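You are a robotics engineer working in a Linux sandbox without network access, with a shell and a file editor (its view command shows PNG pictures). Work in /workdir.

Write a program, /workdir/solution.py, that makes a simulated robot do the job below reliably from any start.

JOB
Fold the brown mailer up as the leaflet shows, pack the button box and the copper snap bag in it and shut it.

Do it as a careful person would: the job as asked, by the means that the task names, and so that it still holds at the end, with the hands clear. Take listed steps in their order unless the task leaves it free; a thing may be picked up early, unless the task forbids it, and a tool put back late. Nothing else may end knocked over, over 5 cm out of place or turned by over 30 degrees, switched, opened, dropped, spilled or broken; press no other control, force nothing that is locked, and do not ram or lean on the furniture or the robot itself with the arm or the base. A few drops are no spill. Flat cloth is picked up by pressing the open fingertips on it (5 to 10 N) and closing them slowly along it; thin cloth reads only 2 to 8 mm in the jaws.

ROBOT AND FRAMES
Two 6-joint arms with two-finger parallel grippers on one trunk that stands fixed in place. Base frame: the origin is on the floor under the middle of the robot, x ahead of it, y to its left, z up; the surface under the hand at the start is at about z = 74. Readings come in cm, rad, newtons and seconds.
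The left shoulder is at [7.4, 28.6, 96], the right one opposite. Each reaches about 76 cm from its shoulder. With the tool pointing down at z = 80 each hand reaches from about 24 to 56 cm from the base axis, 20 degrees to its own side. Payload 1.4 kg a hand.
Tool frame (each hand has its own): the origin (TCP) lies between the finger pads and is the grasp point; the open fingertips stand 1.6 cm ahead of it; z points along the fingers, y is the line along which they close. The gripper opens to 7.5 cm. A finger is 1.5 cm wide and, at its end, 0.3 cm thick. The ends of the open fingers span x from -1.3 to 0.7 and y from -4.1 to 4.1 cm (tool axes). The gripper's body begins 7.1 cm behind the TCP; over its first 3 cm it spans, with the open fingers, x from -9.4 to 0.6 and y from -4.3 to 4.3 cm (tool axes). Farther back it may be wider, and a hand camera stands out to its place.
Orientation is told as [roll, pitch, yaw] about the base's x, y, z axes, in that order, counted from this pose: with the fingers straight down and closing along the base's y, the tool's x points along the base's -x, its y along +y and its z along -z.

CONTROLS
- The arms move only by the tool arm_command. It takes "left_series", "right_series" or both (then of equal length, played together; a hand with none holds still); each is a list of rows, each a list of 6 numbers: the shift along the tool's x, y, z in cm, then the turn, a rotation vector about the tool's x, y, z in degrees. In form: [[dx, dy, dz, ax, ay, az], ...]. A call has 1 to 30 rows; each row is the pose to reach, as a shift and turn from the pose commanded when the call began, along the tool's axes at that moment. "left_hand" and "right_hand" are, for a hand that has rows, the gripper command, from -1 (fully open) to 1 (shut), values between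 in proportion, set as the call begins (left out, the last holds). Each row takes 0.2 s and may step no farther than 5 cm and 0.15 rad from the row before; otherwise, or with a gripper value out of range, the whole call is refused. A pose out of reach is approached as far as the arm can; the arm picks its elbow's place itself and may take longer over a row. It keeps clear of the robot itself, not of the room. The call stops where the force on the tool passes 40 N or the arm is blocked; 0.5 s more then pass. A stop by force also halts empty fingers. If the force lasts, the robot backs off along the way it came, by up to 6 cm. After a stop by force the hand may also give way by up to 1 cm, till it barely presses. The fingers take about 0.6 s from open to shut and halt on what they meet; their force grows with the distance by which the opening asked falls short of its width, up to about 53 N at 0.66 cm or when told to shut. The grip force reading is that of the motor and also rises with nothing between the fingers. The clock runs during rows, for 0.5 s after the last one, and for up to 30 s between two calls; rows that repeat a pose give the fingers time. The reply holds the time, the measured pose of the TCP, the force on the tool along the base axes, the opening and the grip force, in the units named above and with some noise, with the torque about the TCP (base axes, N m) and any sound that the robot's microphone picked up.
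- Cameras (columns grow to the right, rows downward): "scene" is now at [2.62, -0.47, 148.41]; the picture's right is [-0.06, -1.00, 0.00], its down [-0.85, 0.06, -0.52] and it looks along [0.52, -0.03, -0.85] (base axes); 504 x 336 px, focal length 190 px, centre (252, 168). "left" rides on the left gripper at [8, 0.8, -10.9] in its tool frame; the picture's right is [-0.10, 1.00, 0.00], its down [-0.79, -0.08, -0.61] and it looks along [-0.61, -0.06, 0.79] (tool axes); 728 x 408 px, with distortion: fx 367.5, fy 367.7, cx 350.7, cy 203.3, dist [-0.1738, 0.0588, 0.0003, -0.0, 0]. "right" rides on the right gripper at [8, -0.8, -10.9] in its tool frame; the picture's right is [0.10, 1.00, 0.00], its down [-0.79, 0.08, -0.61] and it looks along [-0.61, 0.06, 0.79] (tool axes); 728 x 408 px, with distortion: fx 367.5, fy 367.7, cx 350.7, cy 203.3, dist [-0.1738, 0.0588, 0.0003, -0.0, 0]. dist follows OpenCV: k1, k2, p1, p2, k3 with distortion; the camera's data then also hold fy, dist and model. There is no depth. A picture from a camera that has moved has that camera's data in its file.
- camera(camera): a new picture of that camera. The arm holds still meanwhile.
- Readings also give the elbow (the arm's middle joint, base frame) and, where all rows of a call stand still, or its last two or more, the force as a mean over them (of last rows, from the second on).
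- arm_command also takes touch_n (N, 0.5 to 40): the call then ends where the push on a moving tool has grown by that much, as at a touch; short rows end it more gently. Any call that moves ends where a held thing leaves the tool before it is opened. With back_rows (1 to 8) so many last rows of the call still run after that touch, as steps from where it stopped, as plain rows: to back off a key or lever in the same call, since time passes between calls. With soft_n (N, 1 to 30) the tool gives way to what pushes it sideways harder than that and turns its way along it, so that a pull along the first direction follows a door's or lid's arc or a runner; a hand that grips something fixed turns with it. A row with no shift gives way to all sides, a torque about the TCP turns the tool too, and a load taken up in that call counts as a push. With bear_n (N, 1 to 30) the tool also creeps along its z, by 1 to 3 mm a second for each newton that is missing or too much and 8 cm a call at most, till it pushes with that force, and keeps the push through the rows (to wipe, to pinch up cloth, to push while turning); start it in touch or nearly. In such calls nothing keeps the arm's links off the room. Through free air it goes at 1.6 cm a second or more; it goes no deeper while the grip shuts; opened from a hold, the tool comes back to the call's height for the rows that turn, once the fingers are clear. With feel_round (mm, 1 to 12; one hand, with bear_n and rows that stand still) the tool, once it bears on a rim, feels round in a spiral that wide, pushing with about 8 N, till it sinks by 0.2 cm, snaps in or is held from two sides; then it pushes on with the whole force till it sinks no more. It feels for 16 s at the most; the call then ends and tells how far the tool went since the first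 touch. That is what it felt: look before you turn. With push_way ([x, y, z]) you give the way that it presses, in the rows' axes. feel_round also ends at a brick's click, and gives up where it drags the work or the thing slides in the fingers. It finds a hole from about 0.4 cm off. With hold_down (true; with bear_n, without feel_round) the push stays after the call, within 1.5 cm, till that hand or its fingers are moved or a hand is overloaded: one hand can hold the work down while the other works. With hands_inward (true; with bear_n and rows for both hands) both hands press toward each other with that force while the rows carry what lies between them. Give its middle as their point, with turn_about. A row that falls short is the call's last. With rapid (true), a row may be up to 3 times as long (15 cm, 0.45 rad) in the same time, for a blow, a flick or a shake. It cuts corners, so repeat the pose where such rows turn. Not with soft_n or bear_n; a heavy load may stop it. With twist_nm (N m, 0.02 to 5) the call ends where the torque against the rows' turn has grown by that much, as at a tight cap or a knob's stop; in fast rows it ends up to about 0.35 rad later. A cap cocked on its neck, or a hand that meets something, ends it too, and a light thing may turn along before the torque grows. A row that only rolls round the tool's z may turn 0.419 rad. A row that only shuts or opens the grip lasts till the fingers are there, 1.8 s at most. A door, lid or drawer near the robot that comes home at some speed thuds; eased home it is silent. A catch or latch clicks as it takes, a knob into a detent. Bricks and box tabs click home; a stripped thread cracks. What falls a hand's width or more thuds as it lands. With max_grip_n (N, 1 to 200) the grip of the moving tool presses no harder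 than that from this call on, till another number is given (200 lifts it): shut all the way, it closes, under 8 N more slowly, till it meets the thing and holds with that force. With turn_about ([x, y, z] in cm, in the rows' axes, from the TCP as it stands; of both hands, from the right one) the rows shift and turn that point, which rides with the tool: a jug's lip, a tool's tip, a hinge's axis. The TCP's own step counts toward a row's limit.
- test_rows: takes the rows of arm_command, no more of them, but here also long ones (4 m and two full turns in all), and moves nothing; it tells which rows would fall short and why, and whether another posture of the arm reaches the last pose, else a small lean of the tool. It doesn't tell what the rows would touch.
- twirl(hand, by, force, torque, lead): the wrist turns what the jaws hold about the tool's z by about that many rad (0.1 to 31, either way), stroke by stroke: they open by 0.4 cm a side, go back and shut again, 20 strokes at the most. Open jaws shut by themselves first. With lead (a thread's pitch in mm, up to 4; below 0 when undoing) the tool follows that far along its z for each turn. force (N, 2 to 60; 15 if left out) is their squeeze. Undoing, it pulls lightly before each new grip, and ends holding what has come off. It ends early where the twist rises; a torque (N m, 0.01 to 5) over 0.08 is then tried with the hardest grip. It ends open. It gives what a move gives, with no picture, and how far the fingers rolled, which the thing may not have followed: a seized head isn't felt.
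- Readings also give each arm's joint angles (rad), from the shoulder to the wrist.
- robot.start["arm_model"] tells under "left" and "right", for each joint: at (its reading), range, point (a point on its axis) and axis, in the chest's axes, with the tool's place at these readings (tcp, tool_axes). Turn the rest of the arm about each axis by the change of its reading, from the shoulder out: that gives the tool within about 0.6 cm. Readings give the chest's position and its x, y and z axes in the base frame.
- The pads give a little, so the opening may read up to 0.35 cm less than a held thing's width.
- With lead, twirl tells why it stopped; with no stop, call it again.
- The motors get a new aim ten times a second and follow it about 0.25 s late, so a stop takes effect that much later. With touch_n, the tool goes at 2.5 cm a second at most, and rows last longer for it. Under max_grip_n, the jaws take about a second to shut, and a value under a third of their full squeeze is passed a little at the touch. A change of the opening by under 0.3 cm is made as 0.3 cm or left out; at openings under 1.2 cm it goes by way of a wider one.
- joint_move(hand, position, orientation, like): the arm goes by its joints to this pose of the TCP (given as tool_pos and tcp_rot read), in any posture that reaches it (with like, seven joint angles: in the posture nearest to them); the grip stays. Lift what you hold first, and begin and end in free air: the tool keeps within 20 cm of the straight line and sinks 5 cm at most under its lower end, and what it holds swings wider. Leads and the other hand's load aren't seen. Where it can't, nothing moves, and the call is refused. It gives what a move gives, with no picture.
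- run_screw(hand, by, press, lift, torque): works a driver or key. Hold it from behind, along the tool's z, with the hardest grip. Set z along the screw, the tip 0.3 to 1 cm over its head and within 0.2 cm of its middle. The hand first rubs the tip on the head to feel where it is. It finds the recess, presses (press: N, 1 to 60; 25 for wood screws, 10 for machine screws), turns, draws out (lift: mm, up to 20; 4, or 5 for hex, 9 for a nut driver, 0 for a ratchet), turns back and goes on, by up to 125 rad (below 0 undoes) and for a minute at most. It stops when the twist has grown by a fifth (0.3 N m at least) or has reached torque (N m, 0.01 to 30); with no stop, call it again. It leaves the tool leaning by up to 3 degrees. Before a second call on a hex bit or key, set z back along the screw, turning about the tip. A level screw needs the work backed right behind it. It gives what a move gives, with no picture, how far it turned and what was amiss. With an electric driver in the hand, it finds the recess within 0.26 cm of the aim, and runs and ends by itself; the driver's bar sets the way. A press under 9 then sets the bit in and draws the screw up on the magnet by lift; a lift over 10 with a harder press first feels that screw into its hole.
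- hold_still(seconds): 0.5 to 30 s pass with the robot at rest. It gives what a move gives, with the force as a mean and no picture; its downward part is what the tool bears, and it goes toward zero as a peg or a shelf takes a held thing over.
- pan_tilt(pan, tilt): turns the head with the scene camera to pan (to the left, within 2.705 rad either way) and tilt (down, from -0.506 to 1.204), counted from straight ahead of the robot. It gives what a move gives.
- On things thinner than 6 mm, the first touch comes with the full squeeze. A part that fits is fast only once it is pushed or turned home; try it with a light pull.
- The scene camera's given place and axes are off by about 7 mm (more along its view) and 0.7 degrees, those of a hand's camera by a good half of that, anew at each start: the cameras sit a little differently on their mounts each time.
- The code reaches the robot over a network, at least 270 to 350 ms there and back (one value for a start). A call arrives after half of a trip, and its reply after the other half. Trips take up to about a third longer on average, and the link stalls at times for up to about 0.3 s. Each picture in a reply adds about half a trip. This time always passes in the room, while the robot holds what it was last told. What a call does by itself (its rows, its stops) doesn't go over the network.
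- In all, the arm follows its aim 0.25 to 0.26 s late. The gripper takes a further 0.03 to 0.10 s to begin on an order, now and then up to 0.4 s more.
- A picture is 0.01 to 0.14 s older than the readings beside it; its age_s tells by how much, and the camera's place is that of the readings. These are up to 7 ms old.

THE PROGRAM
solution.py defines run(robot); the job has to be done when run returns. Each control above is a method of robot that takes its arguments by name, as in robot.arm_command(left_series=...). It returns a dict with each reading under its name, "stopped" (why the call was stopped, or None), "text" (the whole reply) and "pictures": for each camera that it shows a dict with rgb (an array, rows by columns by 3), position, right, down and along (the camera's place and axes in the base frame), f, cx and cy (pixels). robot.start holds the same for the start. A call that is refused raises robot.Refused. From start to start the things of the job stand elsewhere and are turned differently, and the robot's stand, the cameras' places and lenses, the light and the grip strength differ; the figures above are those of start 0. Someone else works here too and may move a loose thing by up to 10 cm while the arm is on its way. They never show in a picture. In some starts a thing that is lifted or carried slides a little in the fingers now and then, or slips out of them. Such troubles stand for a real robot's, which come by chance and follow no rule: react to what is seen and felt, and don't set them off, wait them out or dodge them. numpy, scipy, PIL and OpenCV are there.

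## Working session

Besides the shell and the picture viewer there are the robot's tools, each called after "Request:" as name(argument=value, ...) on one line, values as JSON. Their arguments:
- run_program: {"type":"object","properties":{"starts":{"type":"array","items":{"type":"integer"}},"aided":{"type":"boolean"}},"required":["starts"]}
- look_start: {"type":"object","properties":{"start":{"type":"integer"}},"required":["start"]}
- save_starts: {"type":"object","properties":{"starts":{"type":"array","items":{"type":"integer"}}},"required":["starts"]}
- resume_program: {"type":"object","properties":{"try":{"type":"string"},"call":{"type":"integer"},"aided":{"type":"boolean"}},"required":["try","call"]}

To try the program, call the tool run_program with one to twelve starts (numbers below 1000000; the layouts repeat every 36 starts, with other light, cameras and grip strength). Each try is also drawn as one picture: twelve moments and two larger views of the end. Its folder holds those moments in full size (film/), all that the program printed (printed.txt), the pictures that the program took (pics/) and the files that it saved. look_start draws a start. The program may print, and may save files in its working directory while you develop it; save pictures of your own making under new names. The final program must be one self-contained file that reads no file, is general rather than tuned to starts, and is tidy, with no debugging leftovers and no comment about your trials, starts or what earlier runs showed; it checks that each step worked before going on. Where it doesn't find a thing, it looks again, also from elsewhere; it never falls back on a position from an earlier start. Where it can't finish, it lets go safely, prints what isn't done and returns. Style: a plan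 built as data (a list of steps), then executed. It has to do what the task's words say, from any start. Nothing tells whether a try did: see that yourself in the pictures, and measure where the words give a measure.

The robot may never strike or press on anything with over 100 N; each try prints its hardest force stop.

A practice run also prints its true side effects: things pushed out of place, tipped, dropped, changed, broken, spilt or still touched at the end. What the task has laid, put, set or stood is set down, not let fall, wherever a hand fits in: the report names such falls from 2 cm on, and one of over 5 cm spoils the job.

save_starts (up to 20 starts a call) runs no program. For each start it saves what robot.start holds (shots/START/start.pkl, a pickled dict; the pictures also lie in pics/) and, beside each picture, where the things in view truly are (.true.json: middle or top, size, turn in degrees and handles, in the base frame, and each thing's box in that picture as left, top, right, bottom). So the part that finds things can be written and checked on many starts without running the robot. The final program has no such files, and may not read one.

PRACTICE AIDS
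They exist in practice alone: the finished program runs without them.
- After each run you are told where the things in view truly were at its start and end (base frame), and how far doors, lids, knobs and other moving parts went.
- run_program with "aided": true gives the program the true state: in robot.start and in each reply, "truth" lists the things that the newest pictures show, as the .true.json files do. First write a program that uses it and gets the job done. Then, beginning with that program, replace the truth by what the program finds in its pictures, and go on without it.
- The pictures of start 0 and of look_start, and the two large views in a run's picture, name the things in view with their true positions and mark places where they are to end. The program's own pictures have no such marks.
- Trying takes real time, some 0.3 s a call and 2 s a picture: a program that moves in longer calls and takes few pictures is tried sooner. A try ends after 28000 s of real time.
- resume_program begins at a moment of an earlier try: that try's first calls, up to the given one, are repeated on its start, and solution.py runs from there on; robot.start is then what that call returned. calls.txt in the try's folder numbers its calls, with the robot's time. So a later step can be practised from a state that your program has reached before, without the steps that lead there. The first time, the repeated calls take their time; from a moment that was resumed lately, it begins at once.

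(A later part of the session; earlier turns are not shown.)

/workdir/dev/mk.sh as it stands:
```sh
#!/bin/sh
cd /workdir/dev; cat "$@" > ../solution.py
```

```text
truly, parts that move: brown mailer right lid wing turns from 90 (shut) to 0 (open) degrees: 0 at the start, -0.1 to 168.4 on the way, 98.6 at the end; brown mailer front wall turns from 90 (shut) to 0 (open) degrees: 0 at the start, 0 to 145.4 on the way, 89.2 at the end; brown mailer left front ear turns from 90 (shut) to 0 (open) degrees: -0 at the start, -19.9 to 145 on the way, 89.4 at the end; brown mailer right front ear turns from 90 (shut) to 0 (open) degrees: -0 at the start, -19.9 to 146 on the way, 89.4 at the end; brown mailer right back ear turns from 90 (shut) to 0 (open) degrees: 0 at the start, -21.3 to 148.8 on the way, 89.4 at the end; brown mailer right inner wall turns from 90 (shut) to 0 (open) degrees: -0 at the start, -0 to 119.2 on the way, 96.4 at the end; brown mailer right wall top turns from 90 (shut) to 0 (open) degrees: -0 at the start, -0.1 to 99.2 on the way, 82.9 at the end; brown mailer right outer wall turns from 90 (shut) to 0 (open) degrees: -0 at the start, -0 to 90.4 on the way, 89.6 at the end
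[25] edge 28 far 69 M 44.0,5.0,-148.7 G -0.7,0.3,0.3
The mailer is folded, packed and shut.
last: [405] press lid home: 92 88 off 0.1,0.0,0.6 {'tu': -14, 'Lto': 6, 'Lin': -6, 'Rto': 7, 'Rin': -7}  t=958

start 177: the program ran to its end; ended at 971 s after 411 calls; force stops 0; side effects: none; picture: runs/102_start177/film.png
truly, at the start (base frame, cm): brown mailer middle [31.8, 10.5, 74.1], turned -69.0 degrees; button box middle [43.2, -35.2, 74.9], turned 154.0 degrees; brown mailer inside top [32.2, 10.7, 74.3], turned -69.0 degrees; copper snap bag middle [48.6, 35.2, 74.9], turned -108.0 degrees; teal thread cone middle [36.5, -49.2, 79.6], turned 120.0 degrees; knurled mast rod middle [26.5, -51.0, 81.0], turned -90.0 degrees; purple thread cone middle [46.0, -49.2, 79.6], turned 50.0 degrees; orange thread cone middle [36.5, -58.5, 79.6], turned -20.0 degrees; plain mast rod middle [26.5, -56.5, 81.0], turned -90.0 degrees; yellow thread cone middle [46.0, -58.5, 79.6], turned -90.0 degrees; peg block middle [26.5, -56.0, 75.2], turned -90.0 degrees; brown mailer left inner wall middle [25.1, 27.8, 74.1], turned to -0.0 degrees (shut 90.0, open 0.0); brown mailer left wall top middle [26.3, 24.8, 74.1], turned to -0.0 degrees (shut 90.0, open 0.0); brown mailer left outer wall middle [27.5, 21.6, 74.1], turned to -0.0 degrees (shut 90.0, open 0.0); brown mailer left back ear middle [35.5, 23.5, 74.1], turned to 0.0 degrees (shut 90.0, open 0.0); brown mailer left lid wing middle [43.4, 25.7, 74.1], turned to 0.0 degrees (shut 90.0, open 0.0)
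truly, at the end (base frame, cm): brown mailer middle [41.3, -0.6, 74.1], turned -95.0 degrees; brown mailer right wall top middle [40.6, -9.1, 80.3], turned to 84.3 degrees (shut 90.0, open 0.0); brown mailer left wall top middle [42.1, 7.9, 80.3], turned to 87.0 degrees (shut 90.0, open 0.0); brown mailer right front ear middle [37.7, -8.8, 77.1], turned to 89.4 degrees (shut 90.0, open 0.0); brown mailer left front ear middle [39.1, 8.1, 77.1], turned to 89.4 degrees (shut 90.0, open 0.0); brown mailer right outer wall middle [40.6, -9.4, 77.2], turned to 89.6 degrees (shut 90.0, open 0.0); brown mailer right inner wall middle [40.7, -8.7, 77.4], turned to 95.0 degrees (shut 90.0, open 0.0); brown mailer right lid wing middle [40.8, -8.1, 77.8], turned to 95.7 degrees (shut 90.0, open 0.0); brown mailer left outer wall middle [42.1, 8.2, 77.2], turned to 89.5 degrees (shut 90.0, open 0.0); brown mailer left inner wall middle [42.0, 7.5, 77.3], turned to 92.4 degrees (shut 90.0, open 0.0); brown mailer left lid wing middle [42.1, 6.9, 77.8], turned to 94.8 degrees (shut 90.0, open 0.0); brown mailer front wall middle [36.2, -0.2, 77.2], turned to 89.2 degrees (shut 90.0, open 0.0); brown mailer tuck flap middle [36.5, -0.2, 77.1], turned to 88.1 degrees (shut 90.0, open 0.0); brown mailer lid middle [41.4, -0.6, 80.0], turned to 91.5 degrees (shut 90.0, open 0.0); brown mailer back wall middle [46.4, -1.0, 77.2], turned to 91.2 degrees (shut 90.0, open 0.0); teal thread cone middle [36.5, -49.2, 79.6], turned 120.0 degrees
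truly, parts that move: brown mailer left inner wall turns from 90 (shut) to 0 (open) degrees: -0 at the start, -0 to 119.4 on the way, 92.4 at the end; brown mailer left wall top turns from 90 (shut) to 0 (open) degrees: -0 at the start, -0 to 99.7 on the way, 87 at the end; brown mailer left outer wall turns from 90 (shut) to 0 (open) degrees: -0 at the start, -0 to 90.4 on the way, 89.5 at the end; brown mailer left back ear turns from 90 (shut) to 0 (open) degrees: 0 at the start, -23.9 to 135.7 on the way, 89.4 at the end; brown mailer left lid wing turns from 90 (shut) to 0 (open) degrees: 0 at the start, 0 to 161.8 on the way, 94.8 at the end; brown mailer left front ear turns from 90 (shut) to 0 (open) degrees: -0 at the start, -29.3 to 146.3 on the way, 89.4 at the end; brown mailer right front ear turns from 90 (shut) to 0 (open) degrees: -0 at the start, -29.3 to 145.8 on the way, 89.4 at the end; brown mailer right inner wall turns from 90 (shut) to 0 (open) degrees: -0 at the start, -0 to 119.4 on the way, 95 at the end
[25] edge 21 far 67 M 31.7,11.0,-68.4 G -0.1,0.5,0.6
The mailer is folded, packed and shut.
last: [411] press lid home: 92 88 off 0.0,-0.2,0.1 {'tu': -10, 'Rto': 5, 'Rin': -6}  t=971
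```

```bash
cd /workdir && ls && wc -l src/* && ls runs | tail -20 && cat mk.sh lg.sh
```

```text
dev
kin.py
lay.py
lg.sh
mk.sh
pics
runs
shots
solution.py
src
start0
v
x.sh
  116 src/a_geom.py
  187 src/b_arm.py
   72 src/c_mailer.py
  101 src/d_hands.py
  373 src/e_vision.py
   94 src/f_items.py
  191 src/g_job.py
  116 src/h_place.py
  181 src/i_walls.py
  145 src/j_pack.py
  110 src/k_lid.py
  100 src/l_plan.py
  131 src/z_dev.py
 1917 total
101_start128
101_start129
101_start131
101_start134
101_start135
101_start136
101_start137
101_start138
102_start159
102_start161
102_start162
102_start163
102_start164
102_start165
102_start167
102_start170
102_start171
102_start175
102_start176
102_start177
#!/bin/sh
# mk.sh [lines to append]: development build
cd /workdir; cat src/[a-z]_*.py > solution.py; for l in "$@"; do echo "$l" >> solution.py; done; python3 -m pyflakes solution.py 2>/dev/null | grep -v redefinition | head; python3 -c "exec(open('solution.py').read())"
#!/bin/sh
awk -v a=$2 -v b=$3 '$1+0>=a && $1+0<=b' /workdir/runs/$1*/log.txt | grep -v "hold_still | *$" | cut -c1-${4:-150}; echo
```

```bash
cd /workdir && cat src/a_geom.py src/b_arm.py src/c_mailer.py
```

```text
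"""Fold a roll-end mailer from its flat blank, pack two things in it and shut it.

Lengths are in cm, angles in degrees (joint angles in rad), forces in N.  The mailer's frame has its
origin on the table under the middle of the bottom, u along the front wall and v towards the lid.
The arms are soft, so every move is an Aim: a true tool pose and the wrench to be exerted there.
"""
import contextlib
import itertools
import re
from collections import Counter, namedtuple
from dataclasses import dataclass

import cv2
import numpy as np
from scipy.linalg import block_diag
from scipy.ndimage import distance_transform_edt, gaussian_filter, map_coordinates
from scipy.spatial import cKDTree
from scipy.spatial.transform import Rotation

TABLE = 74.0
HANDS = ('left', 'right')
SIDE = {'left': -1, 'right': 1}
OTHER = {'left': 'right', 'right': 'left'}
X, Y, UP = np.eye(3)


class Trouble(Exception):
    """A move or a check went wrong."""


# ---------------------------------------------------------------------------------------- geometry

def sind(a):
    return np.sin(np.radians(a))


def cosd(a):
    return np.cos(np.radians(a))


def wrap(a):
    return (a + 180) % 360 - 180


def unit(v):
    return np.asarray(v, float) / np.linalg.norm(v)


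def cross(a, b):
    return np.array([a[1] * b[2] - a[2] * b[1], a[2] * b[0] - a[0] * b[2], a[0] * b[1] - a[1] * b[0]])


def polar(a):
    return np.array([cosd(a), sind(a)])


def rot(axis, a):
    x, y, z = unit(axis)
    K = np.array([[0, -z, y], [z, 0, -x], [-y, x, 0]])
    return np.eye(3) + sind(a) * K + (1 - cosd(a)) * K @ K


def pose(point, R=np.eye(3)):
    T = np.eye(4)
    T[:3, :3], T[:3, 3] = R, point
    return T


def on_table(x, y, yaw):
    return pose([x, y, TABLE], rot(UP, yaw))


def about(point, axis, a):
    """Turn by a about a line."""
    R = rot(axis, a)
    return pose(point - R @ point, R)


def inverse(T):
    return pose(-T[:3, :3].T @ T[:3, 3], T[:3, :3].T)


def apply(T, points):
    return np.asarray(points, float) @ T[:3, :3].T + T[:3, 3]


def frame(z, x):
    """Axes with this z and with x as near to the given x as can be."""
    z = unit(z)
    x = unit(x - z * np.dot(x, z))
    return np.column_stack([x, cross(z, x), z])


def twist(v):
    return pose(v[:3], Rotation.from_rotvec(v[3:6], degrees=True).as_matrix())


def untwist(T):
    return np.r_[T[:3, 3], Rotation.from_matrix(T[:3, :3]).as_rotvec(degrees=True)]


def yaw_of(T):
    return np.degrees(np.arctan2(T[1, 0], T[0, 0]))


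def inside(polygon, points):
    a, b = polygon[None], np.roll(polygon, -1, 0)[None]
    x, y = points[:, :1], points[:, 1:2]
    crossing = a[..., 0] + (y - a[..., 1]) * (b[..., 0] - a[..., 0]) / (b[..., 1] - a[..., 1] + 1e-12)
    return (((a[..., 1] > y) != (b[..., 1] > y)) & (x < crossing)).sum(1) % 2 == 1


def grid(*axes):
    return np.stack(np.meshgrid(*axes, indexing='ij'), -1).reshape(-1, len(axes))


# ----------------------------------------------------------------------------------------- the arm

TOOL_DOWN = np.diag([-1., 1., -1.])
UPPER_ARM, FOREARM, ELBOW_BEND, WRIST_LINK = 26.4, 25.224, 0.2402, 7.4
WRIST_TO_TCP = np.array([4.4, 0, 16.63])
FINGERTIP = 1.6
JOINT_RANGE = np.array([[-2.583, 2.583], [-1.536, 2.059], [0.25, 3.054],
                        [-1.536, 1.536], [-1.536, 1.536], [-2.059, 2.059]])
STIFFNESS = np.array([1.3, 1.3, 1.3, 0.19, 0.19, 0.18])     # N m a degree, in the motors' control
SAG = np.array([0, 0.04, 0.03, 0.7, 0.65, 0])               # degrees a N m, unseen by the readings
PLAY = np.array([0.17, 0.04, 0, 0.02, 0.07, 0.05])          # degrees, unseen by the readings
FRICTION = np.array([0.29, 0.82, 0.55, 0.45, 0.38, 0.47])   # degrees by which a moving joint trails


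def arm_base(hand):
    return np.array([6., -30. * SIDE[hand], 96.])


def chain(hand, q):
    """Points on the six joint axes, the axes and the tool's pose."""
    ahead = np.array([np.cos(q[0]), np.sin(q[0]), 0])
    across = np.array([-ahead[1], ahead[0], 0])
    upper, fore, link = (np.sin(a) * ahead + np.cos(a) * UP
                         for a in (q[1], q[1] + q[2] - ELBOW_BEND, q[1] + q[2] + q[3]))
    points = np.cumsum([arm_base(hand), 2 * ahead, UPPER_ARM * upper, FOREARM * fore,
                        WRIST_LINK * link, 0 * UP], axis=0)
    z = link * np.cos(q[4]) + across * np.sin(q[4])
    x0 = cross(across, link)
    x = x0 * np.cos(q[5]) + cross(z, x0) * np.sin(q[5])
    R = np.column_stack([x, cross(z, x), z])
    return points, np.array([UP, across, across, across, -x0, z]), pose(points[4] + R @ WRIST_TO_TCP, R)


def forward(hand, q):
    return chain(hand, q)[2]


def joints_for(hand, T):
    """Joint angles for a tool pose, and by how many degrees they keep from their limits."""
    x, z = T[:3, 0], T[:3, 2]
    wrist = T[:3, 3] - T[:3, :3] @ WRIST_TO_TCP - arm_base(hand)
    yaw = np.arctan2(wrist[1], wrist[0])
    ahead = np.array([np.cos(yaw), np.sin(yaw), 0])
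    across = np.array([-ahead[1], ahead[0], 0])
    link = unit(z - across * (z @ across))
    out, up = (wrist - WRIST_LINK * link) @ ahead - 2, (wrist - WRIST_LINK * link)[2]
    span = np.hypot(out, up)
    bend = np.arccos(np.clip((span**2 - UPPER_ARM**2 - FOREARM**2) / (2 * UPPER_ARM * FOREARM), -1, 1))
    shoulder = np.arctan2(out, up) - np.arctan2(FOREARM * np.sin(bend), UPPER_ARM + FOREARM * np.cos(bend))
    pitch = np.arctan2(link @ ahead, link[2]) % (2 * np.pi) - shoulder - bend - ELBOW_BEND
    x0 = cross(across, link)
    q = np.array([yaw, shoulder, bend + ELBOW_BEND, pitch, np.arcsin(np.clip(z @ across, -1, 1)),
                  np.arctan2(cross(x0, x) @ z, x0 @ x)])
    margin = np.degrees(np.minimum(q - JOINT_RANGE[:, 0], JOINT_RANGE[:, 1] - q)).min()
    return q, min(margin, 8 * (UPPER_ARM + FOREARM - span))


def joint_torques(hand, q, wrench):
    """N m at the joints for a wrench (N, N cm) at the TCP."""
    points, axes, T = chain(hand, q)
    return (np.cross(axes, T[:3, 3] - points) @ wrench[:3] + axes @ wrench[3:]) / 100


def weight_torques(hand, q):
    points, axes, T = chain(hand, q)
    middles = np.array([points[0], points[1:3].mean(0), points[2:4].mean(0), points[3:5].mean(0),
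                        points[4], apply(T, [-3, 0, -10])])
    masses = np.array([0, 1.2, 1.0, 0.4, 0.4, 0.8])
    beyond = np.cumsum(masses[::-1])[::-1, None]
    levers = np.cumsum((masses[:, None] * middles)[::-1], axis=0)[::-1] - beyond * points
    return 0.0981 * (levers[:, 0] * axes[:, 1] - levers[:, 1] * axes[:, 0])


def true_pose(hand, q, way, errors):
    """Where the tool truly is at these readings; errors: six joint offsets and a twist of the stand."""
    bent = q + np.radians(errors[:6] + SAG * weight_torques(hand, q) - PLAY * way)
    return pose([35, 0, TABLE]) @ twist(errors[6:12]) @ pose([-35, 0, -TABLE]) @ forward(hand, bent)


def joint_path(hand, start, end, step):
    a, b = joints_for(hand, start)[0], joints_for(hand, end)[0]
    count = int(np.abs(b - a).max() / step) + 1
    return [forward(hand, a + (b - a) * k / count) for k in range(1, count)] + [end]


def rod(a, b, radius, rings):
    a, b = np.asarray(a, float), np.asarray(b, float)
    R = frame(b - a, np.eye(3)[np.abs(b - a).argmin()])
    ring = radius * polar(np.arange(0, 360, 36)).T @ R[:, :2].T
    return np.vstack([a + (b - a) * t + ring for t in np.linspace(0, 1, rings)])


FINGER = np.array([(x, y, FINGERTIP - d) for d in np.linspace(0, 8.1, 8)
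                   for x in np.linspace(0.7, -0.65 - 0.87 * d, 2 + int(d / 1.5))
                   for y in (0, np.interp(d, [0, 4.5, 7.5], [0.3, 1.2, 2.5]))])
RAIL = grid(np.linspace(-9.4, 0.6, 6), np.linspace(-4.3, 4.3, 5), [-7.1, -9.3])
GRIPPER_MOTOR = rod([-4.4, 0, -10], [-4.4, 0, -19.5], 3, 5)
CAMERA_ARM = np.vstack([rod([-1, 0, -12.6], [7, 0, -12.4], 0.7, 4), rod([8, 0, -11], [9.4, 0, -12.9], 1.8, 2)])
TOOL_CORNERS = np.array([(x, s * y, z) for s in (1, -1) for x, y, z in
                         ((0, 4, 1.6), (0.7, 6.2, -6), (-7.5, 6.2, -6), (-9.4, 4.3, -8), (10.5, 2.6, -11.5))])


def arm_parts(hand, T, gap):
    """Points on the skin of an arm: one array for each convex part, the two fingers first."""
    points, axes, _ = chain(hand, joints_for(hand, T)[0])
    tool = [(FINGER + [0, gap / 2, 0]) * [1, s, 1] for s in (1, -1)]
    tool += [RAIL, GRIPPER_MOTOR, CAMERA_ARM - [0, 0.8 * SIDE[hand], 0]]
    return [apply(T, part) for part in tool] + [
        rod(points[4] + 4 * axes[4], points[4] + 9.5 * axes[4], 3, 3),
        rod(points[3] - 3.5 * axes[3], points[3] + 3.5 * axes[3], 3.2, 3),
        rod(points[3], points[2], 3.5, 8), rod(points[2], points[1], 4.5, 4)]


def arm_points(hand, T, gap):
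    return np.vstack(arm_parts(hand, T, gap))


def reach_margin(hand, T):
    """How far, in degrees or the like, a pose keeps from the joints' limits and from the trunk."""
    corners, wrist = apply(T, TOOL_CORNERS), apply(T, -WRIST_TO_TCP)
    trunk = min(np.maximum(corners[:, 0] - 16.7, corners[:, 2] - 87).min(), wrist[0] - 21)
    return min(joints_for(hand, T)[1], 5 * trunk)


class Aim:
    """A true tool pose, and the wrench (N, N cm about the TCP) that the tool is to exert there."""
    __array_ufunc__ = None

    def __init__(self, T, wrench=np.zeros(6)):
        self.T, self.wrench = T, wrench

    def __rmatmul__(self, M):
        return Aim(M @ self.T, (self.wrench.reshape(2, 3) @ M[:3, :3].T).ravel())

    def back(self, distance):
        """The same pose drawn back along the fingers, in free air."""
        return Aim(self.T @ pose([0, 0, -distance]))

    def up(self, height):
        return Aim(pose(height * UP) @ self.T)

    def steps_to(self, end, shift, turn):
        move = untwist(inverse(self.T) @ end.T)
        length = np.linalg.norm(move[:3]) + np.linalg.norm(end.wrench[:3] - self.wrench[:3]) / 4
        return max(1, int(np.ceil(max(length / shift, np.linalg.norm(move[3:]) / turn) - 1e-6)))

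    def towards(self, end, count):
        move = untwist(inverse(self.T) @ end.T)
        return [Aim(self.T @ twist(move * k), self.wrench * (1 - k) + end.wrench * k)
                for k in np.arange(1, count + 1) / count]


def in_step(starts, paths, shift, turn):
    """Short steps along the hands' paths, as many for one hand as for the other."""
    steps = {hand: [starts[hand]] for hand in paths}
    for k in range(max(map(len, paths.values()))):
        ends = {hand: path[min(k, len(path) - 1)] for hand, path in paths.items()}
        count = max(steps[hand][-1].steps_to(end, shift, turn) for hand, end in ends.items())
        for hand, end in ends.items():
            steps[hand] += steps[hand][-1].towards(end, count)
    return {hand: path[1:] for hand, path in steps.items()}


def tip_aim(point, z, x, offset=0., force=(0, 0, 0)):
    """Aim that brings the fingertip which lies at offset along the tool's y to a point."""
    R = frame(z, x)
    lever = R @ [0, offset, FINGERTIP]
    return Aim(pose(point - lever, R), np.r_[force, cross(lever, force)])


def tip_on(point, z, x, force=(0, 0, 0)):
    """Aim that sets the lowest corner of the shut fingers on a level surface."""
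    R = frame(z, x)
    return tip_aim(point + UP * (0.65 * abs(R[2, 0]) + 0.17 * abs(R[2, 1])), z, x, 0, force)


def sighting(hand, target, lean, pitch, roll, distance, ray=(-0.445, 0)):
    """Aim from which a hand's camera sees a point along a ray: by default just past the fingertips."""
    R = rot(X, SIDE[hand] * lean) @ rot(Y, -pitch) @ TOOL_DOWN @ rot(UP, SIDE[hand] * roll)
    return Aim(pose(target - R @ (distance * unit([ray[0], SIDE[hand] * ray[1], 1]) + [8, 0, -10.9]), R))


PARKED = {hand: Aim(pose([27, -38 * s, 97], rot(UP, -20 * s) @ rot(Y, -20) @ TOOL_DOWN))
          for hand, s in SIDE.items()}
RAISED = {hand: Aim(pose([30, -58 * s, 112], rot(UP, -50 * s) @ rot(Y, -50) @ TOOL_DOWN)) for hand, s in SIDE.items()}


# -------------------------------------------------------------------------------------- the mailer

CARD = 0.3
HALF_LENGTH, HALF_WIDTH = 8.83, 5.17
FRONT_EDGE, LID_CREASE, TUCK_CREASE, TUCK_EDGE = 11.21, 11.27, 21.2, 26.75
EAR_CREASE, WING_CREASE = 8.47, 7.73
LID_HINGE = np.array([0, 5.2, 6.25])
LID_DEPTH = TUCK_CREASE - LID_CREASE


def arc(u, v, radius, start, end):
    return [tuple([u, v] + radius * polar(a)) for a in np.linspace(start, end, 5)]


def make_panels():
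    """Name: parent, a point on the crease, the way across the crease, outline on the flat blank."""
    panels = {
        'bottom': (None, (0, 0), (0, 1), [(-8.83, -5.17), (8.83, -5.17), (8.83, 5.17), (-8.83, 5.17)]),
        'front': ('bottom', (0, -5.17), (0, -1), [(-8.5, -5.17), (-8.5, -11.21), *arc(0, -11.21, 1.12, 180, 0),
                                                  (8.5, -11.21), (8.5, -5.17)]),
        'back': ('bottom', (0, 5.17), (0, 1), [(-8.5, 5.17), (8.5, 5.17), (8.5, 11.3), (-8.5, 11.3)]),
        'lid': ('back', (0, 11.27), (0, 1), [(-7.73, 11.27), (7.73, 11.27), (7.73, 21.2), (-7.73, 21.2)]),
        'tuck': ('lid', (0, 21.2), (0, 1), [(7.29, 21.2), *arc(5.09, 24.55, 2.2, 0, 90),
                                            *arc(-5.09, 24.55, 2.2, 90, 180), (-7.29, 21.2)])}
    paired = {
        'outer': ('bottom', [(8.83, -5.33), (14.93, -5.33), (14.93, 5.33), (8.83, 5.33)]),
        'top': ('outer', [(14.93, -5.33), (15.6, -5.33), (15.6, 5.33), (14.93, 5.33)]),
        'inner': ('top', [(15.6, -4.94), (21.59, -4.65), (21.59, 4.65), (15.6, 4.94)]),
        'back ear': ('back', [(8.47, 5.6), (12.9, 5.6), (13.25, 5.95), (13.25, 9.6), (10.7, 11.02), (8.47, 11.19)]),
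        'front ear': ('front', [(8.47, -11.09), (10.7, -10.94), (13.23, -9.5), (13.23, -5.92), (12.9, -5.57),
                                (8.47, -5.57)]),
        'wing': ('lid', [(7.73, 11.6), (8.7, 11.8), (9.6, 12.15), (10.5, 12.8), (11.3, 13.6), (12.2, 14.77),
                         (12.95, 16.0), (12.95, 18.97), (7.73, 20.83)])}
    for hand, s in SIDE.items():
        for name, (parent, outline) in paired.items():
            parent = f'{hand} {parent}' if parent in paired else parent
            panels[f'{hand} {name}'] = (parent, (s * outline[0][0], 0), (s, 0), [(s * u, v) for u, v in outline][::s])
    return panels


PANELS = make_panels()
NAMES = list(PANELS)
PARENT = [-1] + [NAMES.index(PANELS[name][0]) for name in NAMES[1:]]
CARRIES = np.linalg.inv(np.eye(len(NAMES)) - np.equal.outer(range(len(NAMES)), PARENT)) > 0.5
CREASE_POINT = np.array([[*p[1], 0.] for p in PANELS.values()])
CREASE_AXIS = np.array([[p[2][1], -p[2][0], 0.] for p in PANELS.values()])
OUTLINES = [np.array(p[3]) for p in PANELS.values()]


def panel_frames(folds):
    """Frames that take points of the flat blank to the folded mailer; folds: name -> angle."""
    frames = [pose([0, 0, CARD / 2])]
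    for i in range(1, len(NAMES)):
        frames.append(frames[PARENT[i]] @ about(CREASE_POINT[i], CREASE_AXIS[i], folds.get(NAMES[i], 0)))
    return np.array(frames)


def place_points(frames, owners, points):
    return np.einsum('nij,nj->ni', frames[owners, :3, :3], points) + frames[owners, :3, 3]


def make_skin():
    points = grid(np.arange(-21.5, 22, 0.6), np.arange(-11.1, 27, 0.6), [0.])
    found = [np.flatnonzero(inside(outline, points)) for outline in OUTLINES]
    return np.repeat(np.arange(len(NAMES)), [len(k) for k in found]), points[np.concatenate(found)]


SKIN_OWNER, SKIN = make_skin()


def mailer_points(M, folds):
    return apply(M, place_points(panel_frames(folds), SKIN_OWNER, SKIN))
```

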